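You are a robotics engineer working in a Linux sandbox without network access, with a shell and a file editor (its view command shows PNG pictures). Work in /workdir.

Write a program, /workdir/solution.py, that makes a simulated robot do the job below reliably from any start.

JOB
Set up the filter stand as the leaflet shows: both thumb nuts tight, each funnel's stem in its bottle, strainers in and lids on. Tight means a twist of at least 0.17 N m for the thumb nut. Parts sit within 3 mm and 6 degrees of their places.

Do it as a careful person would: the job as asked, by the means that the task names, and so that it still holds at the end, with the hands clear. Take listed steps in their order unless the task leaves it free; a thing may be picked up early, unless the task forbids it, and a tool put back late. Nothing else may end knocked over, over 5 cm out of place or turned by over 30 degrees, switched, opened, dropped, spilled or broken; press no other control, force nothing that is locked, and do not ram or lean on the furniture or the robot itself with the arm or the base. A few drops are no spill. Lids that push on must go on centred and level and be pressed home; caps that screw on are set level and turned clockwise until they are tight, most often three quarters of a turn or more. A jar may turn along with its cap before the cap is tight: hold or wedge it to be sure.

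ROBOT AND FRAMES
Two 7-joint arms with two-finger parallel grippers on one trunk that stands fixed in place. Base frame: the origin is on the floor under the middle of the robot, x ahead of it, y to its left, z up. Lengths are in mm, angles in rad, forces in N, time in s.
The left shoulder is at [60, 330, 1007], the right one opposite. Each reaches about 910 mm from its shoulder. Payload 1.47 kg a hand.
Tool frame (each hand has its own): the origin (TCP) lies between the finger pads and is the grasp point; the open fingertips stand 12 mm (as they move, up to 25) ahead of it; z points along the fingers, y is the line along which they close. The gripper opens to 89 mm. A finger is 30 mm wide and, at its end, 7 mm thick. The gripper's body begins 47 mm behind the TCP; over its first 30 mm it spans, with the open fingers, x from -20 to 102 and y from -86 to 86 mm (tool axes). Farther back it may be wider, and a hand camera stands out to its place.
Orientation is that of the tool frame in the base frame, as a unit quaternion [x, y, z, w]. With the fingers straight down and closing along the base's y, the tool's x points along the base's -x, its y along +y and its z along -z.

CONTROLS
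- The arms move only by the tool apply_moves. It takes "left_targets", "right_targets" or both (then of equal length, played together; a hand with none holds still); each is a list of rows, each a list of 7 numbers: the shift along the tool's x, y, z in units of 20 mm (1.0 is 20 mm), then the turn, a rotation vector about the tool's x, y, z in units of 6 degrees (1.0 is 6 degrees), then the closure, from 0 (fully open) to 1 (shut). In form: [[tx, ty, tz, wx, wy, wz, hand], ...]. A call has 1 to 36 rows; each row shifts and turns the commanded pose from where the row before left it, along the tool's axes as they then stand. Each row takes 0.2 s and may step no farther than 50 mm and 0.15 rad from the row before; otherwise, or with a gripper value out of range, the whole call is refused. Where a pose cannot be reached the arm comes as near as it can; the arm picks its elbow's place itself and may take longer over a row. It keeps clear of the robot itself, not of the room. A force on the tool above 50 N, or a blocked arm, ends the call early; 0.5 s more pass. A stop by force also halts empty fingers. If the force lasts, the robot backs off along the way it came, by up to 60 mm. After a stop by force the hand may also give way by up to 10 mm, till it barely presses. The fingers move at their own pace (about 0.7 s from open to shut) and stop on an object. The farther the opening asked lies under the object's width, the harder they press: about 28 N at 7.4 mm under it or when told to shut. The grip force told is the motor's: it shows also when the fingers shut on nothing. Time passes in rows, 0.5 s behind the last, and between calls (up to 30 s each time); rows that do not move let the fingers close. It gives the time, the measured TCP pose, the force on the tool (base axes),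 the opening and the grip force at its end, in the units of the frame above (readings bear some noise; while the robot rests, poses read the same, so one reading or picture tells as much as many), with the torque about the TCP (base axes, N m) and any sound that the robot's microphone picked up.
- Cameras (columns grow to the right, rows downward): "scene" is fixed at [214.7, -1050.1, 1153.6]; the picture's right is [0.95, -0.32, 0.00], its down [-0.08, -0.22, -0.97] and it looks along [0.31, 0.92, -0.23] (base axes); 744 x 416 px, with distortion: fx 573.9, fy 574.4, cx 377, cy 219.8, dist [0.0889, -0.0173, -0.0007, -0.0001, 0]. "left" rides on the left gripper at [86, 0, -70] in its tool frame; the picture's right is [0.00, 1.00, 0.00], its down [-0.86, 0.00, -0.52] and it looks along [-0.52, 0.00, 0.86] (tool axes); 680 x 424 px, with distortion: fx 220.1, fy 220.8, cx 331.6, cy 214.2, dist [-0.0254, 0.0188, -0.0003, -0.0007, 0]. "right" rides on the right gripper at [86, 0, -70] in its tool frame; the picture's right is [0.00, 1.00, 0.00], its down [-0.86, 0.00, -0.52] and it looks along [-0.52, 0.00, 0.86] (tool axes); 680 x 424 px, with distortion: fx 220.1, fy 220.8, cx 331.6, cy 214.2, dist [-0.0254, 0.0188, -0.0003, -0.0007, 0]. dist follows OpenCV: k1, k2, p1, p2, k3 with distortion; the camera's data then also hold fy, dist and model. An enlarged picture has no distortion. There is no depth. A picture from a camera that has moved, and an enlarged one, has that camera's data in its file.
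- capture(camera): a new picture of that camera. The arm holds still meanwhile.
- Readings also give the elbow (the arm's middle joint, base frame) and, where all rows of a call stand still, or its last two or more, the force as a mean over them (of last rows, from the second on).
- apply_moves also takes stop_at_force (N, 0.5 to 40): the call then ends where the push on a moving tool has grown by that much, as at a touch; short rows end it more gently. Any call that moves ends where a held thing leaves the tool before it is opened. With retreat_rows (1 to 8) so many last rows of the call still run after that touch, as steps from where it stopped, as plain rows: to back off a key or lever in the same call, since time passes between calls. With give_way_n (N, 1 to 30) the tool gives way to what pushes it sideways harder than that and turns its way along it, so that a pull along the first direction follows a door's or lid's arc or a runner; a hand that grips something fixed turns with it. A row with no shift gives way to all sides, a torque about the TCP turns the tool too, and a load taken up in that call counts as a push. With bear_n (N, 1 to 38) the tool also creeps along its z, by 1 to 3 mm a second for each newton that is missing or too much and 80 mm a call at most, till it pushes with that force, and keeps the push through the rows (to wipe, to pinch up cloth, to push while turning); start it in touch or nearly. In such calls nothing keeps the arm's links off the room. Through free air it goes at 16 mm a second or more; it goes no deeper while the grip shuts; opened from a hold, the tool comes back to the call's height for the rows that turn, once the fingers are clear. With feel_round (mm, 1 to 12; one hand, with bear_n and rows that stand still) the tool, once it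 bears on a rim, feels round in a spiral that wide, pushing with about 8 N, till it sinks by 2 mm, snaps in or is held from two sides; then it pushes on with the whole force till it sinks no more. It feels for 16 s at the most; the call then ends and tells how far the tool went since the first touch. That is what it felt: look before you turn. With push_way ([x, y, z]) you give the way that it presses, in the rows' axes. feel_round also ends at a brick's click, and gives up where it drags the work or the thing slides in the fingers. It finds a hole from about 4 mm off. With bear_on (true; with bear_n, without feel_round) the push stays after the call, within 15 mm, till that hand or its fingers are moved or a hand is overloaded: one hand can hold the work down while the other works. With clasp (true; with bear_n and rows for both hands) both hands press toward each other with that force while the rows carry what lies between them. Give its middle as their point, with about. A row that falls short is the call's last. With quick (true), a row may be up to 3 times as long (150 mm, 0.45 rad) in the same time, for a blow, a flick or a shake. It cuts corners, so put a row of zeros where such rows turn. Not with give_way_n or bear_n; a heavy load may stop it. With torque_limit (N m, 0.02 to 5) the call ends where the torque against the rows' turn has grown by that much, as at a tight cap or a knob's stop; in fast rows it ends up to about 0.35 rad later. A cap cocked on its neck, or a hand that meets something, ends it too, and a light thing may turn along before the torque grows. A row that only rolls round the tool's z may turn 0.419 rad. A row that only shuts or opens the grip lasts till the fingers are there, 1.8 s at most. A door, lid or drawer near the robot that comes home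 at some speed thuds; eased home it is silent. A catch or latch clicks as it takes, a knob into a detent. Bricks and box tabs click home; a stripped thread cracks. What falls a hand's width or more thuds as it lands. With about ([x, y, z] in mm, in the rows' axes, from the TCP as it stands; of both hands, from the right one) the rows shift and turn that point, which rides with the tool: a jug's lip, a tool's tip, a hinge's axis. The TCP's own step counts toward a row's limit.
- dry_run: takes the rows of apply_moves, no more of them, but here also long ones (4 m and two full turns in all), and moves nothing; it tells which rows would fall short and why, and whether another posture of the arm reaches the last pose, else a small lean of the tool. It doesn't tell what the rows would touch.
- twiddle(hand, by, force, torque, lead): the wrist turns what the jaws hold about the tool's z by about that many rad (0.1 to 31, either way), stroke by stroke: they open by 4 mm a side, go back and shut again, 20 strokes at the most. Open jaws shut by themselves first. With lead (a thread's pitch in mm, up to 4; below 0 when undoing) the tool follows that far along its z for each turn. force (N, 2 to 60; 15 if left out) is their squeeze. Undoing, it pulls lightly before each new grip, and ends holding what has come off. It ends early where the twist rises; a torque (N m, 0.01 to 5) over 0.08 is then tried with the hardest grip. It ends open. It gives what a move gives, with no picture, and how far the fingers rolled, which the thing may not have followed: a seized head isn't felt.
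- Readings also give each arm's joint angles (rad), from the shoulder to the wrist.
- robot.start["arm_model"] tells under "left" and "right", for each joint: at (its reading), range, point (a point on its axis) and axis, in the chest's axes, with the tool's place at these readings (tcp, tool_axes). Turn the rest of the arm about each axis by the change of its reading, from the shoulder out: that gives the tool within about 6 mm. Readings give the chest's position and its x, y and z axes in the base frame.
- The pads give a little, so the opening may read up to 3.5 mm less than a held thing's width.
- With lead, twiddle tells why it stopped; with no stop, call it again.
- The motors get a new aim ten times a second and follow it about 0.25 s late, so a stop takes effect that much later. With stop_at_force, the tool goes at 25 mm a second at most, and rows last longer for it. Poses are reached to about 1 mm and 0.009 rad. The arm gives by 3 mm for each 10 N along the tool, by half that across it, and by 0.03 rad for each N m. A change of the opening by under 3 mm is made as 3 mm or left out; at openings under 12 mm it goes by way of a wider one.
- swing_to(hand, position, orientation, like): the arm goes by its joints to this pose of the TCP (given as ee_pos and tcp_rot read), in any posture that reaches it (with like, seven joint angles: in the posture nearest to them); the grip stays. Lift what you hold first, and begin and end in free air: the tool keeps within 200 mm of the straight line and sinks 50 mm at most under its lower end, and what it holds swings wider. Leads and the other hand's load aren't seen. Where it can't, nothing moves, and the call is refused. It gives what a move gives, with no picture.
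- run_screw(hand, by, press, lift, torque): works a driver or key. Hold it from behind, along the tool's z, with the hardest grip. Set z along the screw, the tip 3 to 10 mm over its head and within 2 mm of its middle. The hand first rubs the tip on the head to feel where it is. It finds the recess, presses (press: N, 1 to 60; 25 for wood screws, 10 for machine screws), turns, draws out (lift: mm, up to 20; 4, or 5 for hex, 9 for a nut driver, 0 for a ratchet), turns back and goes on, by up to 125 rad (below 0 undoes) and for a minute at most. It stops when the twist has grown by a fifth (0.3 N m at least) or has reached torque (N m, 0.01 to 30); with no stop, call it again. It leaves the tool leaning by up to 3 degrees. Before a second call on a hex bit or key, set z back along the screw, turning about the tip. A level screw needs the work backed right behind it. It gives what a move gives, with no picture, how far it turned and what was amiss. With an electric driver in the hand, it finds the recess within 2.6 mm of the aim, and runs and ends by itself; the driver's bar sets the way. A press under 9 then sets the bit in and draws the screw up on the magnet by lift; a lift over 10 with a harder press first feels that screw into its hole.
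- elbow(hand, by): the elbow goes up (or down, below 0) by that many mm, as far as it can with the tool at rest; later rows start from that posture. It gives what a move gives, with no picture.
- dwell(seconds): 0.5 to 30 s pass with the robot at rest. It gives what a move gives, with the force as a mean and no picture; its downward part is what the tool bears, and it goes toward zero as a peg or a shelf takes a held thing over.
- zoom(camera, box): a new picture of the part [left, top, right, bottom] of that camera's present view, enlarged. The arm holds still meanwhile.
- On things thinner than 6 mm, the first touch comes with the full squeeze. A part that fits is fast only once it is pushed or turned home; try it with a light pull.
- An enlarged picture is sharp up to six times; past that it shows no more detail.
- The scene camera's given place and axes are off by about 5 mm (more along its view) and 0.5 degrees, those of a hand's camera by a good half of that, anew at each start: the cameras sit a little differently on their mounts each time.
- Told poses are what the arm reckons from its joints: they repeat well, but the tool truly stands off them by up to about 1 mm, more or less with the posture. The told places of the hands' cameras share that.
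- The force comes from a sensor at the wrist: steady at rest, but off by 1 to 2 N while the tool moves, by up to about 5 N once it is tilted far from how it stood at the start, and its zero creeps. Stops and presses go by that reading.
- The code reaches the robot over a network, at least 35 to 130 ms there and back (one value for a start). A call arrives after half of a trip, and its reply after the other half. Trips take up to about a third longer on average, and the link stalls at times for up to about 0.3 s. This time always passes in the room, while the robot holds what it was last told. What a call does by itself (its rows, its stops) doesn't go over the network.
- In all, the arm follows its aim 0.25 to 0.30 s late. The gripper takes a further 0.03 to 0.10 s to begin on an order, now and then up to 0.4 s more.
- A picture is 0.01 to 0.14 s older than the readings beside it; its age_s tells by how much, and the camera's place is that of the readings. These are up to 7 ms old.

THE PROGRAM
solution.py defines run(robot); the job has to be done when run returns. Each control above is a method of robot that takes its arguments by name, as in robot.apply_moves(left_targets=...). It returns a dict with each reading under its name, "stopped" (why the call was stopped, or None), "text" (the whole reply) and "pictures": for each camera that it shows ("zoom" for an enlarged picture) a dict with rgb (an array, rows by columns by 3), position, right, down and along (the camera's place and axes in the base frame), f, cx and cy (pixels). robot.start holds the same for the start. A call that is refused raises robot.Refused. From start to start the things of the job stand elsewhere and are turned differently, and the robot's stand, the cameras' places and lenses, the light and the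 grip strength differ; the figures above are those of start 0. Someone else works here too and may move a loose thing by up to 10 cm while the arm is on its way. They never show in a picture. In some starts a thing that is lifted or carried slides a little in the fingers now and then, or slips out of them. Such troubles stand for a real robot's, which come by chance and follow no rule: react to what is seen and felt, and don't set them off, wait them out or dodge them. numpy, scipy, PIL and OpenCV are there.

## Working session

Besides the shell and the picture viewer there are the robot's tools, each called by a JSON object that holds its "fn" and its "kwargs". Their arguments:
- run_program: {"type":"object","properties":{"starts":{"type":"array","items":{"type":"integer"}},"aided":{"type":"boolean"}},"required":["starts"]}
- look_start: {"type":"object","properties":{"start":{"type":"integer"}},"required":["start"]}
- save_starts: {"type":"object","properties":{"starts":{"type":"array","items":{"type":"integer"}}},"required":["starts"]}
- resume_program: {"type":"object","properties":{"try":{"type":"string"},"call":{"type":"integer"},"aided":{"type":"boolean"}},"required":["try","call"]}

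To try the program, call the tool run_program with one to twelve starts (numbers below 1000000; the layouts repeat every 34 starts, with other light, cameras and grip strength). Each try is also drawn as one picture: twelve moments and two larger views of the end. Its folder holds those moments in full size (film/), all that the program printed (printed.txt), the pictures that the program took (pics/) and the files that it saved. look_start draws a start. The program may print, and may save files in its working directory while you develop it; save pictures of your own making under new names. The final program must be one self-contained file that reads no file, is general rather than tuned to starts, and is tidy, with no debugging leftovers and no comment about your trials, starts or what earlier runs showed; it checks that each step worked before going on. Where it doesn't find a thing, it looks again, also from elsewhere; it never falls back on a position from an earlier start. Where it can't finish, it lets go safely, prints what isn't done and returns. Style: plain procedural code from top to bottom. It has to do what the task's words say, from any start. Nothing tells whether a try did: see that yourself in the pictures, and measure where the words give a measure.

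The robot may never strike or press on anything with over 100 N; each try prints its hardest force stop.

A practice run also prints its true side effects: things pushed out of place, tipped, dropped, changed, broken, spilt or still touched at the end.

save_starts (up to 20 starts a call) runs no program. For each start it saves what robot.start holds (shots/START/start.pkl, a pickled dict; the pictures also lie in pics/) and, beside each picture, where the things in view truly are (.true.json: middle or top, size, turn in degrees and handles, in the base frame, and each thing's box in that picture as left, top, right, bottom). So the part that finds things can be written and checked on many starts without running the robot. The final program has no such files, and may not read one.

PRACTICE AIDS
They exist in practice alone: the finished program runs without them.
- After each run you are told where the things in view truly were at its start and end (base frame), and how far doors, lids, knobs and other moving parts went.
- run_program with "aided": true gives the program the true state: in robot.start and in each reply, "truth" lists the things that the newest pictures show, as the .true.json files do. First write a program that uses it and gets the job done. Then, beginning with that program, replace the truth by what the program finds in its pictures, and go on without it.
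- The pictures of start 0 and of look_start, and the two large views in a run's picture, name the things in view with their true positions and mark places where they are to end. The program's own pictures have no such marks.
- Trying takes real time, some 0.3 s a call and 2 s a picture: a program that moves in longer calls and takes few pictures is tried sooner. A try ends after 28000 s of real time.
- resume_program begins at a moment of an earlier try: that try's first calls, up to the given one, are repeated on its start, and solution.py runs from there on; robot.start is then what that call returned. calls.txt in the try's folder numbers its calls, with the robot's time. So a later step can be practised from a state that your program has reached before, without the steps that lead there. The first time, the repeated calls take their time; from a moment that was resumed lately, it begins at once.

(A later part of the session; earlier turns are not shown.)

```bash
cd /workdir; cat src/80_job.py src/90_run.py
```

```text
# ---------------------------------------------------------------- moving a part to its place

# Where to aim, try by try, toward the camera's side and across. The camera can't tell how a post's foot swings its way.
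ASIDES = ((0, 0), (0, 0), (1, 0), (-1, 0), (0, 1), (0, -1), (2, 0), (-2, 0), (0, 2), (0, -2))
POST_ASIDES = [(0, 0)] + [(sign * 1.3 * i, 0) for i in range(1, 8) for sign in (1, -1)]

# The parts that are stacked over a hole of the bridge, and how far above the bridge's underside each has its foot.
STACKED = {"funnel": -56.0, "strainer": -14.2, "lid": 30.7}

# The twist (N m) at which a nut is tight, with a margin for the reading, and the twist past which it is not turned.
TIGHT, AMPLE = 0.19, 0.27


def placed_at(kind, side):
    return next(item for item in all_of(kind) if item.placed and item.side == side)


def seen_loose(hand, part):
    """Looks at a part that is about to be taken. One picture can't tell how high a toppled post lies."""
    freedoms = loose_freedoms(part.kind, part.pose)[:1 if part.kind == "post" and toppled(part) else 2]
    return refit(part, look_at(hand, part.kind, part.pose), freedoms)


def top_of(part):
    return carry(part.pose, (0, 0, height_of(part.kind)))


def hole_of(side):
    """The middle of the bridge's hole over a bottle."""
    holes = carry(all_of("bridge")[0].pose, [(-BOTTLE_X, 0, 0), (BOTTLE_X, 0, 0)])
    return holes[norm(holes - seat_of("bottle", side)[:3, 3]).argmin()]


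def seat_of(kind, side):
    """Where a part belongs, going by the part on which it rests."""
    base = all_of("base")[0].pose
    if kind in ("bottle", "post"):
        return base @ frame((side * BOTTLE_X, 0, 18) if kind == "bottle" else (side * POST_X, 0, 6))
    if kind in ("bridge", "nut"):
        studs = [top_of(placed_at("post", end)) for end in (-1, 1)]
        x, y, _ = studs[1] - studs[0]
        if kind == "nut":
            return upright(*studs[(side + 1) // 2][:2], TABLE + BRIDGE_TOP, yaw_of(base))
        return upright(*(studs[0] + studs[1])[:2] / 2, TABLE + BRIDGE_TOP - 12, np.arctan2(y, x))
    x, y, z = hole_of(side)
    if kind != "funnel":
        x, y, _ = top_of(placed_at("funnel" if kind == "strainer" else "strainer", side))
    return upright(x, y, z + STACKED[kind], yaw_of(base))


def look_at_bridge(hand):
    bridge = all_of("bridge")[0]
    refit(bridge, look_at(hand, "bridge", bridge.pose), [free(4, 4, yaw=0.6), free(9, 9, yaw=1.5)])


def look_at_seat(hand, kind, side):
    """Measures anew the part on which a part is to rest."""
    if kind in ("nut", "strainer", "lid"):
        look_at_bridge(hand)
    seat = seat_of(kind, side)
    if kind in ("bridge", "nut"):
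        posts = all_of("post") if kind == "bridge" else [placed_at("post", side)]
        under = min(posts, key=lambda post: norm(top_of(post) - carry(tool_of(hand), (86, 0, 0))))
        view = close_up(hand, carry(under.pose, [(0, 0, 150), (0, 0, 170)]), 14)
        freedoms, pivot = [free(4, 4), free(9, 9)], None
    else:
        below = {"bottle": "base", "post": "base", "funnel": "bridge", "strainer": "funnel", "lid": "strainer"}[kind]
        under = placed_at(below, side) if COUNTS[below] == 2 else all_of(below)[0]
        pivot = np.r_[seat[:2, 3], under.pose[2, 3] + height_of(below)]
        view = close_up(hand, pivot + 40 * np.array([(1, 0, 0), (-1, 0, 0), (0, 1, 0), (0, -1, 0)]))
        yaw = 0.6 * (COUNTS[below] == 1)
        freedoms = [free(3, 3, yaw=yaw), free(10, 10, yaw=6 * yaw)]
    if not refit(under, view, freedoms, pivot):
        all_of("base")[0].lost = True
        raise Trouble(f"the place for the {kind} is not seen")


def approach(part, seat):
    """Takes a hand over a part, again if the part shows elsewhere; gives the hand, its hold, and the move's end.

    With no seat, the part is to be turned where it is. From here on it counts as lost until it is held,
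    so that it is sought anew after any trouble.
    """
    for _ in range(4):
        sunk = TABLE - carry(part.pose, part_points(part.kind))[:, 2].min()
        part.pose = shifted(part.pose, max(0, sunk - 0.5) * UP)
        part.stood, part.lost = part.pose, True
        choice, pick, place, rest = plan_move(part, seat)
        hand, part.grip, hold = *choice[:2], inverse(part.pose) @ pick
        part.failed.append(choice)
        state.closure[hand] = closure_for(part.grip.width + 16)
        travel(hand, within_reach(hand, lifted(pick, rise_over(part, pick) + 25), 633))
        seen = seen_loose(hand, part)
        off = inverse(pick) @ part.pose @ hold
        if seen and norm(off[:3, 3]) < 7 and norm(turn_of(off)) < 6 * DEG:
            return hand, hold, place, rest
        if not seen:
            break
        part.failed.pop()
    raise Trouble(f"the {part.kind} is not where it was seen")


def take(hand, part, hold):
    """Lowers the open fingers round a part and shuts them, which centres it and turns a post square to the pads."""
    kind, width, pick = part.kind, part.grip.width, part.pose @ hold
    slide(hand, lifted(pick, rise_over(part, pick) + 6))
    if drive(hand, steps_to(state.aim[hand], pick, 5) + [pick], stop_at_force=6):
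        if (tool_of(hand) - pick)[2, 3] > 3:
            raise Trouble(f"the fingers met something on their way to the {kind}")
        slide(hand, lifted(tool_of(hand), 1.5))
    elif seen_loose(hand, part) and (off := norm((part.pose @ hold - tool_of(hand))[:2, 3])) > 0.7:
        if off > 12:
            raise Trouble(f"the {kind} is not between the fingers")
        settle(hand, shifted(pick, (part.pose @ hold - pick)[:3, 3] * (1, 1, 0)), tolerance=0.7)
    set_opening(hand, width + 3, *[width - 9] * 3)
    if abs(width_of(hand) - width + 1) > 3.5:
        raise Trouble(f"the fingers did not shut on the {kind}")
    part.in_hand = inverse(tool_of(hand)) @ part.pose
    gripped = carry(part.in_hand, (0, 0, part.grip.low + 6))
    squared = np.cross(part.in_hand[:3, :3] @ hold[:3, 1], (0, 1, 0)) * (kind == "post")
    part.in_hand = shifted(turned(part.in_hand, squared, gripped), (0, -gripped[1], 0))
    part.lost, part.taken_at, state.held[hand] = False, tool_of(hand), part


def look_in_hand(hand, part):
    """Measures how a part sits in the fingers, in which it may have slid down."""
    tool = tool_of(hand)
    part.pose = tool @ part.in_hand
    freedoms = [free(2, 1.5, 2, 1, 2, 1 * (part.kind == "bridge"), tool), free(8, 2, 12, 2, 14, 2, tool)]
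    if part.kind == "post":
        along = upright(0, 0, 0, heading_of(tool))
        freedoms = [free(0, 1.5, 3, 1, axes=along), free(6, 2, 12, 2, axes=along), free(6, 2, 8, 2, 12, axes=along)]
    falls = (12, 24, 36) if part.kind == "post" else (10, 20)
    if not refit(part, look_at(hand, part.kind, part.pose, 10), freedoms, carry(tool, (0, 0, 12)), falls):
        raise Trouble(f"the {part.kind} is not seen in the fingers")
    part.in_hand = inverse(tool) @ part.pose


def tool_at_seat(part, side, near):
    """The tool's pose that puts the held part in its seat, turned as nearly like the given pose as may be."""
    seat = seat_of(part.kind, side)
    turn = wrap(yaw_of(near @ part.in_hand) - yaw_of(seat))
    step = {"post": np.pi / 2, "bridge": np.pi}.get(part.kind)
    return seat @ frame(turn=(np.round(turn / step) * step if step else turn) * UP) @ inverse(part.in_hand)


def hover_over(hand, kind, place):
    """The tool's pose over a place from which the camera sees the seat past the held part."""
    aside = np.zeros(3)
    if kind == "bridge":
        aside = place[:3, 1] * np.copysign(50, place[:3, 1] @ (shoulder(hand) - place[:3, 3]))
    elif kind not in ("bottle", "post"):
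        aside = -(70 * (place[2, 0] > 0) * place[:3, 2] + 10 * (kind == "nut") * place[:3, 0]) * (1, 1, 0)
    return within_reach(hand, shifted(place, aside + (ENTRY[kind] + (42 if kind == "post" else 26)) * UP), 633)


def lower_in(hand, part, aim):
    """Lowers a held part from over its seat until it touches; gives how far the tool then is above its aim."""
    entry, nut = ENTRY[part.kind], part.kind == "nut"
    near, low = shifted(aim, min(entry, 20) * UP), shifted(aim, (5.5 if nut else -4) * UP)
    poses = steps_to(state.aim[hand], near, 5 if entry > 30 else 2) + steps_to(near, low, 2)
    drive(hand, poses + poses[-1:], stop_at_force=6 if nut else 8)
    part.pose = tool_of(hand) @ part.in_hand
    return (tool_of(hand) - aim)[2, 3]


def pulls(hand, raised, load):
    """Raises the hand to a pose just above; tells whether more than the given load then hangs on it."""
    stopped = drive(hand, steps_to(state.aim[hand], raised, 2) + [raised], stop_at_force=10)
    return bool(stopped) or load_on(hand) > load + 0.6


def insert(hand, part, side, place):
    """Takes a held part to its seat and lowers it in; where it lands too high, tries again, then ever farther aside.

    A nut that pulls at the stand when it is raised for a new try has caught the thread after all.
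    """
    kind, entry = part.kind, ENTRY[part.kind]
    for number, aside in enumerate(POST_ASIDES if kind == "post" else ASIDES):
        if number < 2 or number % 5 == 0:
            travel(hand, hover_over(hand, kind, place))
            look_in_hand(hand, part)
            look_at_seat(hand, kind, side)
            place = tool_at_seat(part, side, place)
        aim = shifted(place, carry(upright(0, 0, 0, heading_of(place)), (*aside, 0)))
        if norm((aim - state.aim[hand])[:2, 3]) > 15:
            slide(hand, shifted(aim, (entry + 20) * UP))
        settle(hand, shifted(aim, (entry + 4) * UP), carry(part.in_hand, (0, 0, entry)))
        load = load_on(hand) if kind == "nut" else None
        height = lower_in(hand, part, aim)
        if height < {"nut": entry - 1.8, "post": 6}.get(kind, 2.8 + 0.15 * number):
            return
        raised = shifted(tool_of(hand), max(2, entry + 5 - height) * UP)
        if kind != "nut":
            slide(hand, raised, 8)
        elif pulls(hand, raised, load):
            lower_in(hand, part, aim)
            return
    raise Trouble(f"the {kind} does not go into its place")


def let_go(hand, part, shift=(0, 0, 0)):
    """Eases the hand, shifted by so much, then opens the fingers and draws them up clear of the part."""
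    settle(hand, shifted(tool_of(hand), shift), tolerance=0.4)
    state.held[hand] = None
    set_opening(hand, *[part.grip.width + 9] * 3)
    slide(hand, lifted(state.aim[hand], rise_over(part, state.aim[hand]) + 6), 10)


def set_down(hand, part, place):
    """Lowers a held part until it touches, at about this pose of the tool, and lets go of it."""
    part.pose = place @ part.in_hand
    high, low = (within_reach(hand, shifted(place, (draw_out(part) + rise) * UP), 633) for rise in (35, 5))
    travel(hand, high)
    drive(hand, steps_to(state.aim[hand], low, 4) + steps_to(low, shifted(place, -10 * UP), 3), stop_at_force=4)
    part.pose = tool_of(hand) @ part.in_hand
    let_go(hand, part)


def look_back(hand, part, side):
    """Measures a part that was let go in its seat; it counts as lost if it does not show there.

    A small difference in height is the camera's own error and is taken out along the line of sight.
    """
    slide(hand, within_reach(hand, shifted(state.aim[hand], 20 * UP), 633))
    if part.kind in STACKED:
        look_at_bridge(hand)
    seat, oblong = seat_of(part.kind, side), part.kind == "bridge"
    part.pose = upright(*seat[:3, 3], yaw_of(part.pose))
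    view = look_at(hand, part.kind, part.pose)
    freedoms = [free(3, 3, yaw=0.5 * oblong), free(5, 5, 8, 6, 6, 2 * oblong)]
    part.lost = not refit(part, view, [free(4, 4)] if part.kind == "post" else freedoms)
    rise, sight = (part.pose - seat)[2, 3], top_of(part) - view.pose[:3, 3]
    if abs(rise) < 3:
        part.pose = shifted(part.pose, -rise * sight / sight[2])


def off_centre(part, side):
    """The level shift that would bring a stacked part right over its hole in the bridge."""
    return (hole_of(side) - top_of(part)) * (1, 1, 0)


def sits_well(part, side, play):
    """Whether a part is down in its seat, a nut tight, and a stacked part within so much of its axis."""
    x, y, z = (part.pose - seat_of(part.kind, side))[:3, 3]
    centred = part.kind not in STACKED or norm(off_centre(part, side)) < play
    return (np.hypot(x, y) < 5 and -6 < z < 3 and lean_of(part.pose) < 4 * DEG and centred
            and (part.tight or part.kind != "nut"))


def check_thread(hand, nut):
    """A nut that is upside down does not catch the thread, but sinks on down the stud."""
    poses = steps_to(state.aim[hand], shifted(state.aim[hand], -4 * UP), 2)
    if nut.pose[2, 3] < TABLE + BRIDGE_TOP + 6.8 and not drive(hand, poses + poses[-1:], stop_at_force=3):
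        nut.in_hand = other_way_up(nut.in_hand)
        raise Trouble("the nut is upside down")


def turn_about(hand, start, axis, angle):
    """Turns the hand about an upright axis to so far clockwise from start; a nut that slips may end the move early."""
    now = wrap(heading_of(start) - heading_of(state.aim[hand]))
    angles = np.linspace(now, angle, int(abs(angle - now) / 0.14) + 2)
    stopped = drive(hand, [turned(start, -turn * UP, axis) for turn in (*angles[1:], angle)])
    if (stopped and "held thing" not in stopped) or norm(force_of(hand)) > 14:
        raise Trouble(f"the {hand} hand met something")


def light_stroke(hand, nut, start, axis):
    """Swings back, then turns a nut in a grip that slips easily; gives the twist that is left at the end."""
    turn_about(hand, start, axis, 0)
    set_opening(hand, *[nut.grip.width - 1.5] * 2)
    turn_about(hand, start, axis, 2 * STROKE)
    twist = twist_of(hand)
    set_opening(hand, *[nut.grip.width + 9] * 2)
    return twist - twist_of(hand)


def firm_stroke(hand, nut, start, axis):
    """Turns a nut in the hardest grip, in small steps and no farther than is ample; gives the greatest twist felt.

    The sensor's zero changes along the stroke, so it is read on the swing back.
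    """
    marks, zeros, hardest = np.linspace(0, 2 * STROKE, 7), [], 0.0
    for angle in marks[::-1]:
        turn_about(hand, start, axis, angle)
        zeros.insert(0, twist_of(hand))
    set_opening(hand, nut.grip.width + 3, nut.grip.width - 3, 0, 0)
    for angle in np.arange(0.04, 2 * STROKE, 0.04):
        turn_about(hand, start, axis, angle)
        hardest = max(hardest, twist_of(hand) - np.interp(angle, marks, zeros))
        if hardest > AMPLE:
            break
    set_opening(hand, *[nut.grip.width + 9] * 2)
    return hardest


def screw_down(hand, nut):
    """Swings the hand about the stud, stroke by stroke: lightly holding the nut until it drags, then firmly.

    Where the fingers slip short of an ample twist, three strokes have to show that it is tight.
    """
    start, state.held[hand] = tool_of(hand), None
    axis = (start @ nut.in_hand)[:3, 3]
    lowest = start[2, 3] - (axis[2] - TABLE - BRIDGE_TOP) + 1
    dragged, twists = 0, []
    for number in range(45):
        start = shifted(start, -min(PITCH * STROKE / np.pi, start[2, 3] - lowest) * UP)
        if dragged < 2 and number < 30:
            dragged = dragged + 1 if abs(light_stroke(hand, nut, start, axis)) > 0.035 else 0
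            continue
        twists.append(firm_stroke(hand, nut, start, axis))
        dragged = 2 if twists[-1] > TIGHT / 2 else 0
        nut.tight = twists[-1] > AMPLE or sum(twist > TIGHT for twist in twists) == 3
        if nut.tight:
            return
    raise Trouble("the nut does not come tight")


def lift(hand, part):
    slide(hand, shifted(state.aim[hand], draw_out(part) * UP), 10)


def put_to_rest(hand, part, place, rest):
    """Carries a part that was just taken to a rest on the table, where it is then sought anew."""
    lift(hand, part)
    set_down(hand, part, place)
    part.pose, part.stood, part.lost, part.failed = rest, rest, True, []


def move_on(part, side):
    """One move of a part: into its seat, where a nut is then screwed tight, or to a rest on the way there."""
    seat = seat_of(part.kind, side)
    on_stud = part.kind == "nut" and norm((part.pose - seat)[:3, 3] * (2, 2, 1)) < 12
    hand, hold, place, rest = approach(part, None if on_stud else seat)
    take(hand, part, hold)
    if rest is not None:
        put_to_rest(hand, part, place, rest)
        return
    if not on_stud:
        lift(hand, part)
        insert(hand, part, side, place)
    if part.kind == "nut" and not on_stud:
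        check_thread(hand, part)
    if part.kind == "nut":
        screw_down(hand, part)
    let_go(hand, part, np.clip(off_centre(part, side), -2, 2) + 0.7 * UP if part.kind in STACKED else (0, 0, 0))
    look_back(hand, part, side)


def set_aside(part, spot):
    hand, hold, place, rest = approach(part, spot)
    take(hand, part, hold)
    put_to_rest(hand, part, place, spot if rest is None else rest)


def clear_the_way():
    """Sets aside each part that the finished stand would hem in."""
    for part in (item for item in state.things if item.kind in ("nut", *STACKED) and hemmed_in(item, item.pose)):
        spot = next((pose for pose in spare_places(part) if not hemmed_in(part, pose)), None)
        try:
            if spot is not None:
                set_aside(part, spot)
        except Trouble as trouble:
            print(f"Setting a {part.kind} aside: {trouble}.")
            free_hand(state.busy)
        if part.lost and not search_for(part):
            raise Trouble("a part is missing")


def make_room(part):
    """Sets the loose part that stands nearest to a cornered one aside, on open table."""
    points = carry(part.pose, part_points(part.kind))
    loose = [item for item in state.things if item.kind in ENTRY and not item.placed and item is not part]
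    other = min(loose, key=lambda item: gap_to(item, points), default=None)
    rests = rests_for(other, 70) if other and gap_to(other, points) < 110 else ()
    spot = next((rest for _, rest in rests if norm((rest - part.pose)[:2, 3]) > 180), None)
    if spot is None:
        raise Trouble(f"there is no room to get at the {part.kind}")
    set_aside(other, spot)


def free_from_corner(part):
    """Pushes a cornered part gently toward open table or else makes room round it; it is then sought anew."""
    part.cornered, part.lost, push = False, True, plan_push(part)
    if push is None:
        make_room(part)
        return
    hand, start, end = push
    state.closure[hand] = 1.0
    travel(hand, within_reach(hand, shifted(start, 75 * UP), 633))
    slide(hand, within_reach(hand, shifted(start, 55 * UP), 633))
    if drive(hand, steps_to(state.aim[hand], start, 5) + [start], stop_at_force=5):
        raise Trouble(f"the fingers met something beside the {part.kind}")
    drive(hand, steps_to(start, end, 4) + [end], stop_at_force=5)
    way = (tool_of(hand) - start)[:3, 3] * (1, 1, 0)
    part.pose = shifted(part.pose, way)
    for shift in (-way / 6, 60 * UP):
        slide(hand, within_reach(hand, shifted(state.aim[hand], shift), 633), 10)


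def free_hand(hand):
    """Puts back what a hand holds, or draws its open fingers up."""
    part = state.held[hand]
    if part:
        try:
            set_down(hand, part, part.taken_at)
        except Trouble as trouble:
            print(f"Putting the {part.kind} back: {trouble}.")
            part.pose = tool_of(hand) @ part.in_hand
        part.lost, state.held[hand] = True, None
    if tool_of(hand)[2, 3] < TABLE + 280:
        set_opening(hand, *[max(width_of(hand), 88.8 * (1 - state.closure[hand])) + 6] * 2)
        drive(hand, steps_to(state.aim[hand], within_reach(hand, lifted(state.aim[hand], 60), 633), 10))


def mount(kind, side):
    """Puts a part of this kind in its place, with new tries where a step fails.

    A toppled part goes first, as it may roll away. One that no grip reaches goes last and is freed first.
    """
    loose = [item for item in all_of(kind) if not item.placed]
    for item in loose:
        item.lost, item.cornered = item.lost or toppled(item), False
    play = 1.5
    for _ in range(18):
        try:
            seat = seat_of(kind, side)
            if not all(search_for(item, [] if item.placed else [seat]) for item in state.things if item.lost):
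                break
            part = min(loose, key=lambda item: ((way := norm((item.pose - seat)[:2, 3])) > 15, item.cornered,
                                                not toppled(item), way))
            if sits_well(part, side, play):
                part.pose = upright(*top_of(part)[:2], seat_of(kind, side)[2, 3], yaw_of(part.pose))
                part.placed, part.side = True, side
                return
            in_seat = norm((part.pose - seat)[:2, 3]) < 15
            play = min(3.0, play + 0.25 * in_seat)
            if part.cornered and not in_seat:
                free_from_corner(part)
            else:
                move_on(part, side)
        except Trouble as trouble:
            print(f"With a {kind}: {trouble}.")
            free_hand(state.busy)
    raise Trouble(f"a {kind} could not be put in its place")

# ---------------------------------------------------------------- the job

def begin(robot):
    start = robot.start
    state.robot, state.reading, state.model = robot, start, start["arm_model"]
    state.chest = np.array(start["chest position"], float)
    state.aim = {hand: tool_of(hand) for hand in HANDS}
    state.closure, state.held = dict.fromkeys(HANDS, 0.0), dict.fromkeys(HANDS)
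    state.correction, state.calibrated = {hand: np.eye(4) for hand in HANDS}, set()
    state.lens = {hand: make_view(start["pictures"][hand], np.eye(4)) for hand in HANDS}
    state.mount = {hand: inverse(tool_of(hand)) @ state.lens[hand].told for hand in HANDS}
    state.things, state.busy, state.surveyed = [], "right", False
    state.wall, state.leaflet = 485.0, thing("leaflet", upright(860, 0, TABLE))


def run(robot):
    begin(robot)
    steps = [(kind, order) for kind in ("bottle", "post", "bridge", "nut", "funnel", "strainer", "lid")
             for order in (1, -1)[:COUNTS[kind]]]
    try:
        survey()
        clear_the_way()
        far = 1 if all_of("base")[0].pose[0, 0] > 0 else -1
        while steps:
            mount(steps[0][0], steps[0][1] * far)
            steps.pop(0)
        print("The filter stand is set up.")
    except Trouble as trouble:
        print(f"Stopped: {trouble}. Not done: {', '.join(kind for kind, _ in steps)}.")
    try:
        if state.busy:
            park(state.busy)
    except Trouble as trouble:
        print(f"Drawing back: {trouble}.")
```

```bash
cd /workdir; cat src/50_plan.py
```

```text
# ---------------------------------------------------------------- keeping clear of things

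def thing(kind, pose):
    """A thing on the table: where it is, where it was first found, and where it stood when it was last taken."""
    return SimpleNamespace(kind=kind, pose=pose, home=pose, stood=pose, placed=kind == "base", lost=False, tight=False,
                           cornered=False, failed=[])


def all_of(kind):
    return [item for item in state.things if item.kind == kind]


def other_way_up(nut_pose):
    return nut_pose @ frame(height_of("nut") * UP, (np.pi, 0, 0))


def move_to(item, pose):
    """Gives a thing a new pose; the stand moves as one, but for the play that a stacked part has.

    The base and a nut look the same either way round, so they keep the way that they had.
    """
    if item.kind == "base" and pose[:3, 0] @ item.pose[:3, 0] < 0:
        pose = pose @ frame(turn=np.pi * UP)
    if item.kind == "nut" and pose[:3, 2] @ item.pose[:3, 2] < 0:
        pose = other_way_up(pose)
    change = pose @ inverse(item.pose)
    fixed = item.placed and item.kind not in STACKED
    for other in [other for other in state.things if other.placed] if fixed else [item]:
        other.pose = change @ other.pose


def box_points(low, high, spacing):
    axes = [np.linspace(a, b, int(np.ceil((b - a) / spacing)) + 1) for a, b in zip(low, high)]
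    points = np.stack(np.meshgrid(*axes), axis=-1).reshape(-1, 3)
    return points[((points == low) | (points == high)).any(axis=1)]


def hand_points(width):
    return points_of_hand(round(width))


@functools.cache
def points_of_hand(width):
    return np.vstack([box_points(low, high, 8 if high[2] > -30 else 14) for low, high in hand_boxes(width)])


def fingertips(width):
    return [(x, side * (width / 2 + out), tip_reach(width)) for x in (-15, 0, 15) for side in (-1, 1) for out in (0, 8)]


@functools.cache
def part_points(kind):
    points = []
    for body in SHAPES[kind]:
        for z in np.linspace(body.z[0], body.z[-1], int((body.z[-1] - body.z[0]) / 12) + 2) if body.solid else ():
            a, b = np.interp(z, body.z, body.a), np.interp(z, body.z, body.b)
            angle = np.arange(12) * np.pi / 6
            points.append(np.c_[a * np.cos(angle), a * np.sin(angle), z + 0 * angle] if body.round
                          else box_points(np.array([-a, -b, z]), np.array([a, b, z]), 12))
    return np.vstack(points)


def gap_to(item, points):
    """The least distance from the points to a thing, its holes taken as filled."""
    x, y, z = carry(inverse(item.pose), points).T
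    gap = np.inf
    for body in SHAPES[item.kind]:
        if body.solid:
            a, b = np.interp(z, body.z, body.a), np.interp(z, body.z, body.b)
            side = np.hypot(x, y) - a if body.round else np.maximum(abs(x) - a, abs(y) - b)
            beyond = np.maximum(body.z[0] - z, z - body.z[-1])
            gaps = np.where((side > 0) & (beyond > 0), np.hypot(side, beyond), np.maximum(side, beyond))
            gap = min(gap, gaps.min())
    return gap


def clearance(points, items):
    low, high = points.min(axis=0) - 170, points.max(axis=0) + 170
    near = [item for item in items if ((item.pose[:2, 3] > low[:2]) & (item.pose[:2, 3] < high[:2])).all()]
    points = points[points[:, 2] < TABLE + 280]
    return min([gap_to(item, points) for item in near if len(points)] + [100.0])


def gap_to_twin(kind, points, items):
    return clearance(points, [item for item in items if item.kind == kind])


def on_twin(kind, pose, items):
    """Whether a part at this pose would have its lower half in the other part of its kind."""
    return gap_to_twin(kind, carry(pose, np.array_split(part_points(kind), 2)[0]), items) < -4


def on_plan(plan, points):
    """What a plan of the table holds under the points."""
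    return sample(plan, (points[None, :, :2] - CORNER) / CELL)[0]


def room_clearance(points):
    """The gap to the side wall and to the leaflet, with 15 mm in hand."""
    return min(state.wall - points[:, 1].max(), gap_to(state.leaflet, points) - 15)


def gaps_at(hand, joints, points, items):
    """In a posture, the gaps from the hand's points to the things, from the arm to them, and from both to the room."""
    tool, axes, pivots = forward(hand, joints)
    wrist, elbow, points = pivots[5], pivots[3], carry(tool, points)
    forearm = axes[4] * np.sign(axes[4] @ (elbow - wrist))
    balls = np.vstack([wrist + np.outer((-50, 0, 50), axes[5]), wrist + np.outer((70, 140, 210), forearm),
                       carry(tool, [(0, 0, -247), (0, 0, -200)])])
    return np.array([clearance(points, items), min(clearance(balls, items), balls[:, 2].min() - TABLE) - 50,
                     min(room_clearance(points), room_clearance(balls) - 50, state.wall - 135 - elbow[1])])


def crossings(hand, start, over, last):
    """Ways across from one posture to another, each as (stops of a swing or None for a straight move, postures).

    The left arm's last way bows out from the side wall.
    """
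    straight = postures_along(hand, start, over)
    if abs(straight[-1] - last).max() < 0.45 and all(supple(hand, joints) for joints in straight[1:]):
        yield None, straight
    for count, bow in [(1, 0), (2, 0), (3, 0)] + [(3, -100)] * (hand == "left"):
        stops = [posture(hand, shifted(over[len(over) * i // count], (0, bow, 0))) for i in range(1, count)] + [last]
        if all(supple(hand, joints) for joints in stops[:-1]):
            yield stops, np.vstack([np.linspace(a, b, 2 + 16 // count) for a, b in zip([start] + stops, stops)])


def route(hand, goal):
    """The lowest way to a pose that keeps clear of everything: the poses up, over and down, and a swing's stops."""
    start, held = state.aim[hand], state.held[hand]
    points = np.vstack([hand_points(width)[::3] for width in (width_of(hand), 88.8 * (1 - state.closure[hand]))])
    if held:
        points = np.vstack([hand_points(width_of(hand))[::3], carry(held.in_hand, part_points(held.kind))])
    items = [item for item in state.things if item is not held]
    now, wanted = follow(hand, joints_of(hand), start), posture(hand, goal)
    needed = [np.minimum((16, 10, 10), gaps_at(hand, joints, points, items) - 2) for joints in (now, wanted)]
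    short = norm(goal[:2, 3] - start[:2, 3]) < 30 and norm(turn_of(inverse(start) @ goal)) < 0.3
    level = TABLE + (120 if state.surveyed else 230)
    drop = max(pose[2, 3] - carry(pose, points)[:, 2].min() for pose in (start, goal))
    limit = max(628, stretch(hand, start), stretch(hand, goal))
    best = (-np.inf,)
    for height in (min(start[2, 3], goal[2, 3]) if short else level + drop) + np.arange(0, 240, 20):
        tops = [within_reach(hand, shifted(pose, max(0, height - pose[2, 3]) * UP), limit) for pose in (start, goal)]
        up, down = steps_to(start, tops[0], 30), steps_to(tops[1], goal, 30)
        rise, fall = postures_along(hand, now, up), postures_along(hand, wanted, steps_to(goal, tops[1], 30))
        over = [within_reach(hand, pose, limit) for pose in between(hand, *tops, 30, wrist=rise[-1][6])]
        ends = min((gaps_at(hand, joints, points, items) - least).min()
                   for leg, least in zip((rise, fall), needed) for joints in leg)
        for stops, postures in crossings(hand, rise[-1], over, fall[-1]):
            near = short and not stops
            least = np.maximum(np.minimum(*needed), (-np.inf if near else 20, -np.inf, -np.inf))
            sag = 0 if near else min(carry(forward(hand, joints)[0], points)[:, 2].min() for joints in postures) - level
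            margin = min(ends, sag + 10, *((gaps_at(hand, q, points, items) - least).min() for q in postures))
            if margin >= 0:
                return up, over, down, stops
            if margin > best[0] + 1:
                best = margin, up, over, down, stops
    if best[0] < -20:
        raise Trouble(f"no clear way for the {hand} hand")
    return best[1:]


def travel(hand, goal):
    """Takes a hand to a pose in free air, with the other hand out of the way."""
    other = HANDS[1 - HANDS.index(hand)]
    if state.busy == other:
        park(other)
    state.busy = hand
    up, over, down, stops = route(hand, goal)
    if not stops:
        return glide(hand, up + over + down)
    glide(hand, [state.aim[hand]] + up)
    for stop in stops:
        swing(hand, stop)
    return glide(hand, over[-1:] + down)


def park(hand):
    travel(hand, tool_pose((480, 300, 1400), 0, 70 * DEG) if hand == "left" else tool_pose((420, -470, 1100), 0))
    state.busy = None


# ---------------------------------------------------------------- choosing a grip

# Ways to hold a part: the width there, the lowest and the highest place for the fingertips, and how far they may
# reach past its axis where it lies. All but the first serve only to shift or turn a part that has toppled.
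Grip = collections.namedtuple("Grip", "width low high room")
GRIPS = {"bottle": [Grip(48, 38, 62, 22), Grip(48, 4, 20, 22), Grip(22.6, 79.5, 90.5, 20)],
         "post": [Grip(14, 108, 130, 5.5), Grip(14, 60, 80, 5.5), Grip(14, 5, 35, 5.5)],
         "bridge": [Grip(58, 1.5, 10.5, 0)], "nut": [Grip(24, 1.5, 11.5, 10)],
         "funnel": [Grip(54, 69.5, 80.5, 25), Grip(7.2, 5, 28, 6)], "strainer": [Grip(54, 41.8, 49.5, 25)],
         "lid": [Grip(14, 13.5, 25, 5), Grip(54, 1.5, 22, 15)]}

# How far a part goes down from where it enters until it sits.
ENTRY = {"bottle": 6, "post": 18, "bridge": 23.5, "nut": 11.5, "funnel": 68, "strainer": 40, "lid": 6}

# The thread's pitch, and half of the turn that the hand gives a nut in one stroke.
PITCH, STROKE = 1.25, 45 * DEG

# For a change of grip on a toppled part: the lean (degrees) at which it may be let go, and at which it then rests.
RELEASES = {"bottle": ((0, 0), (90, 90)), "post": ((90, 90),), "bridge": ((0, 0),), "nut": ((0, 0), (25, 0), (90, 90)),
            "funnel": ((70.5, 70.5), (100, 70.5), (180, 180)), "strainer": ((58, 58), (95, 58), (180, 180)),
            "lid": ((0, 0), (30, 0), (55, 0), (138.5, 138.5))}


def resting(kind, x, y, z, lean, yaw):
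    """The pose of a part whose top leans toward yaw, with its middle over x, y and its lowest point at z."""
    pose = frame(turn=yaw * UP) @ frame(turn=(0, lean, 0)) @ frame((0, 0, -height_of(kind) / 2))
    return shifted(pose, (x, y, z - carry(pose, part_points(kind))[:, 2].min()))


def toppled(part):
    return lean_of(part.pose) > 25 * DEG


@functools.cache
def grip_on(kind, grip, heading, tilt, along, lying):
    """The tool's pose in the frame of a part that it holds at a tilt from its axis; None if the palm is in the way.

    The more the hand is tilted, the farther the leading corner of its fingertips reaches past the axis.
    """
    width, low, high, room = grip
    slant, side, flipped = np.arcsin(abs(np.sin(tilt))), -1 if tilt < 0 else 1, abs(tilt) > np.pi / 2
    past = min(8, slant / (3 * DEG) - 15, room - 30 * np.cos(slant) if lying and slant > 0.9 else np.inf)
    tool = (frame(turn=heading * UP) @ tool_pose((side * past + along, 0, high if flipped else low), 0, tilt)
            @ frame((15 * (-side if flipped else side), 0, -tip_reach(width))))
    body = np.vstack([box_points(*box, 4) for box in hand_boxes(width)[[0, 2, 3]]])
    return tool if gap_to(thing(kind, np.eye(4)), carry(tool, body)) > 3 else None


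def lifted(tool, rise):
    """The pose drawn up, square to the line along which the fingers close."""
    way = UP - tool[2, 1] * tool[:3, 1]
    return shifted(tool, rise * way / way[2])


def rise_over(part, tool):
    """How far the hand goes up from its grip until the fingertips are level with the part's top."""
    return carry(part.pose, part_points(part.kind))[:, 2].max() - carry(tool, fingertips(part.grip.width))[:, 2].min()


def draw_out(part):
    """How far a part has to go straight up to be free of what it stands in."""
    foot = part.pose[None, :3, 3] + UP
    holders = [item for item in state.things if item is not part and gap_to(item, foot) < 3]
    return max([0] + [item.pose[2, 3] + height_of(item.kind) - part.pose[2, 3] for item in holders]) + 18


def grip_cost(hand, tool, width, opening, rise, items):
    """How awkward it is to work at this pose and up to rise above it; inf where it can't be done."""
    if tool[2, 2] > -np.cos(60 * DEG) or abs(tool[2, 1]) > 0.55:
        return np.inf
    roll = abs(wrap(heading_of(tool) - bearing(hand, tool[:3, 3])))
    reach = max(stretch(hand, tool), stretch(hand, shifted(tool, rise * UP)))
    if roll > 150 * DEG or reach > 633:
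        return np.inf
    points, tips = carry(tool, hand_points(opening)), carry(tool, fingertips(width))
    room = room_clearance(points)
    if room < -15 or min(points[:, 2].min(), tips[:, 2].min(), TABLE + clearance(tips, items)) < TABLE - 1.5:
        return np.inf
    on_rest = (on_plan(state.bridge_rest, points) * (points[:, 2] < TABLE + 15)).any() and tips[:, 2].min() < TABLE + 10
    points = np.vstack([carry(lifted(tool, 2), hand_points(opening)),
                        carry(lifted(tool, 25), hand_points(opening))[points[:, 2] < tool[2, 3] + 70]])
    bridge = [item for item in items if item.kind == "bridge" and item.placed]
    gap = clearance(points, [item for item in items if not (item.kind == "bridge" and item.placed)])
    roofed = clearance(points, [thing("room under the bridge", item.pose) for item in bridge])
    if min(gap, clearance(points, bridge), roofed - 1) < 0.5:
        return np.inf
    blind = clearance(carry(tool, np.linspace((86, 0, -70), (20, 0, 10), 8)), items) < 12
    return (20 / (gap + 1) + max(0, 25 - room) / 8 + max(0, reach - 600) / 15 + (roll / (150 * DEG)) ** 2 * 0.7 + blind
            + np.arccos(min(1.0, -tool[2, 2])) / (24 * DEG) + 4 * abs(tool[2, 1]) + 8 * on_rest + 3 * max(0, 4 - roofed))


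def fits_round(kind, pose, tool, points):
    """Whether the hand's points pass a part on their way down to this pose of the tool."""
    swept = np.vstack([carry(lifted(tool, rise), points) for rise in (0, 8, 16, 24)])
    return gap_to(thing(kind, pose), swept) > 1


def arm_fits(hand, tool, points, items):
    """Whether the arm reaches a pose with room to move, clear of the things and of the room."""
    joints = posture(hand, tool)
    return comfortable(hand, joints, tool) and (gaps_at(hand, joints, points, items)[1:] > (5, -15)).all()


def grips_at(part, pose, choices, task):
    """For each choice (hand, grip, tilt, along) that can "take", "rest" or "seat" a part at a pose: (cost, tool)."""
    kind, grips = part.kind, {}
    items = [item for item in state.things if item is not part]
    margin, rise = (16, draw_out(part)) if task == "take" else (9, ENTRY[kind] + 6 if task == "seat" else 28)
    strokes = kind == "nut" and task == "seat"
    steps = {"post": 90, "bridge": 180, "nut": 30 if pose[2, 3] > TABLE + 20 else 5}
    step = steps.get(kind, 5 if task == "take" and not toppled(part) else 15)
    for hand, grip, tilt, along in choices:
        headings = np.arange(0, 360, step) * DEG
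        if strokes:
            headings = bearing(hand, pose[:3, 3]) - yaw_of(pose) + STROKE * np.array([1, 0, -1])
        holds = [grip_on(kind, grip, heading, tilt, along, toppled(part)) for heading in headings]
        tools = [pose @ hold for hold in holds if hold is not None]
        options = [(grip_cost(hand, tool, grip.width, grip.width + margin, rise, items), tool) for tool in tools]
        options = [(max(options, key=first)[0], tools[0])] if strokes and tools else sorted(options, key=first)
        points = hand_points(grip.width + margin)
        between_pads = box_points(np.array([-15, 0, -25]), np.array([15, 0, 0]), 5) + tip_reach(grip.width) * UP
        for cost, tool in options[:12]:
            if (cost < np.inf and gap_to_twin(kind, carry(tool, between_pads), items) > 2
                    and fits_round(kind, pose, tool, points) and arm_fits(hand, tool, points, items)):
                grips[hand, grip, tilt, along] = cost + abs(along) / 40 + 3 * GRIPS[kind].index(grip), tool
                break
    return grips


def best_pair(part, picks, places):
    """The cheapest choice that works at both ends, as (cost, choice, tool's pose at the one end and at the other)."""
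    pairs = [(picks[choice][0] + places[choice][0] + 3 * part.failed.count(choice), choice, picks[choice][1],
              places[choice][1]) for choice in picks if choice in places]
    return min(pairs, key=first, default=(np.inf,))


def rests_for(part, gap=25):
    """Poses on bare table at which a part may be let go, each with the pose that it then takes; near ones first."""
    kind, room = part.kind, cv2.distanceTransform(state.bare.astype(np.uint8), cv2.DIST_L2, 5) * CELL
    items = [item for item in state.things if item is not part]
    spots = itertools.product(np.arange(360, state.leaflet.pose[0, 3] - 200, 40), np.arange(-360, state.wall - 80, 40))
    for x, y in sorted(spots, key=lambda spot: norm(spot - part.pose[:2, 3])):
        for leans in RELEASES[kind] if toppled(part) else [(0, 0)]:
            for yaw in np.arange(0, 360, 30 if leans[0] or kind == "bridge" else 360) * DEG:
                poses = [resting(kind, x, y, TABLE, lean * DEG, yaw) for lean in leans]
                points = carry(poses[1], part_points(kind))
                if on_plan(room, points).min() > 20 and clearance(points, items) > gap:
                    yield poses


def spare_places(part):
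    """Where a part may wait upright: a funnel or a strainer in a free hole of the rack, any other on open table."""
    if part.kind not in ("funnel", "strainer"):
        return (rest for _, rest in rests_for(part, 70))
    foot = max(RINGS[part.kind][0]) * UP
    holes = [rack.pose @ frame(hole.at + foot) for rack in all_of("rack") for hole in SHAPES["rack"][1:]]
    return (pose for pose in holes if all(norm((item.pose - pose)[:2, 3]) > 25 for item in state.things))


def hemmed_in(part, pose):
    """Whether no grip will reach a part at this pose once the stand is up."""
    things, stand = state.things, thing("room for the stand", all_of("base")[0].pose)
    if gap_to(stand, pose[None, :3, 3]) > 150:
        return False
    state.things = [stand] + [item for item in things if item.kind not in ("bottle", "post", "bridge")]
    choices = list(itertools.product(HANDS, GRIPS[part.kind][:1], np.arange(0, 50, 8) * DEG, [0]))
    picks = grips_at(part, pose, choices, "take")
    state.things = things
    return not picks


def plan_move(part, seat):
    """The best move of a part: to its seat or, where no one grip does that, to a rest on the table on the way there.

    Gives the choice of grip, the tool's poses at both ends, and the pose at that rest or None.
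    On a standing part, a hand that leans toward its camera serves only to fetch it out of a corner.
    """
    grips = GRIPS[part.kind][:None if toppled(part) else 1]
    tilts = np.arange(-176, 180, 8) if toppled(part) else np.arange(-32, 60, 8)
    alongs = (0, -20, 20, -40, 40) if part.kind == "bridge" else (0,)
    choices = list(itertools.product(HANDS, grips, tilts * DEG, alongs))
    final = [choice for choice in choices if choice[1] == grips[0] and (choice[2] >= 0 or toppled(part))]
    places = grips_at(part, part.pose if seat is None else seat, final, "seat")
    picks = places if seat is None else grips_at(part, part.pose, choices, "take")
    best = *best_pair(part, picks, places), None
    rests = rests_for(part) if picks and places and best[0] == np.inf else ()
    for number, (release, rest) in enumerate(rests):
        cost, *move = best_pair(part, picks, grips_at(part, release, picks, "rest"))
        if cost < best[0]:
            cost += min(30, best_pair(part, grips_at(part, rest, places, "take"), places)[0])
            best = (cost, *move, rest) if cost < best[0] else best
        if best[0] < min(picks.values(), key=first)[0] + 6 + number / 8:
            break
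    part.cornered = best[0] == np.inf
    if part.cornered:
        raise Trouble(f"no grip reaches the {part.kind} and its place")
    return best[1:]


def pushes_for(part, items):
    """Level shifts that take a part toward open table in easy reach, the best first."""
    points, middle = carry(part.pose, part_points(part.kind)), middle_of(part.kind, part.pose)
    options = []
    for way in np.arange(0, 360, 15) * DEG:
        shift = 50 * np.array([np.cos(way), np.sin(way), 0])
        end = (middle + shift)[:2]
        outside = end - np.clip(end, (state.front + 80, -300), (620, state.wall - 110))
        gaps = [clearance(points + share * shift, items) for share in (0, 0.3, 0.6, 1)]
        if min(gaps) > min(gaps[0], 0) - 2 and (outside[0] > -40 or shift[0] > 0):
            options.append((norm(outside) - min(gaps[-1], 60), shift))
    return [shift for _, shift in sorted(options, key=first)]


def plan_push(part):
    """How shut fingers can push a cornered part free: the hand and the tool's poses at both ends, or None."""
    items, points = [item for item in state.things if item is not part], hand_points(0)
    middle = middle_of(part.kind, part.pose)
    heights = (3, 29) if middle[2] > TABLE + 20 else (3,)
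    for shift in pushes_for(part, items):
        options = []
        for heading, tilt, height in itertools.product(range(0, 360, 15), range(-32, 50, 8), heights):
            tool = tool_pose(middle, heading * DEG, tilt * DEG)
            tips = carry(tool, fingertips(0))
            tool = shifted(tool, (*(middle - tips.mean(axis=0))[:2], TABLE + height - tips[:, 2].min()))
            while not fits_round(part.kind, part.pose, shifted(tool, shift / 25), points):
                tool = shifted(tool, -shift / 12)
            for hand in HANDS:
                cost = sum(grip_cost(hand, shifted(tool, t * shift), 0, 0, 30, items) for t in (0, 0.5, 1))
                options.append((cost + height / 10, hand, tool, shifted(tool, shift)))
        for cost, hand, *ends in sorted(options, key=first):
            if cost < np.inf and all(arm_fits(hand, end, points, items) for end in ends):
                return hand, *ends
    return None
```

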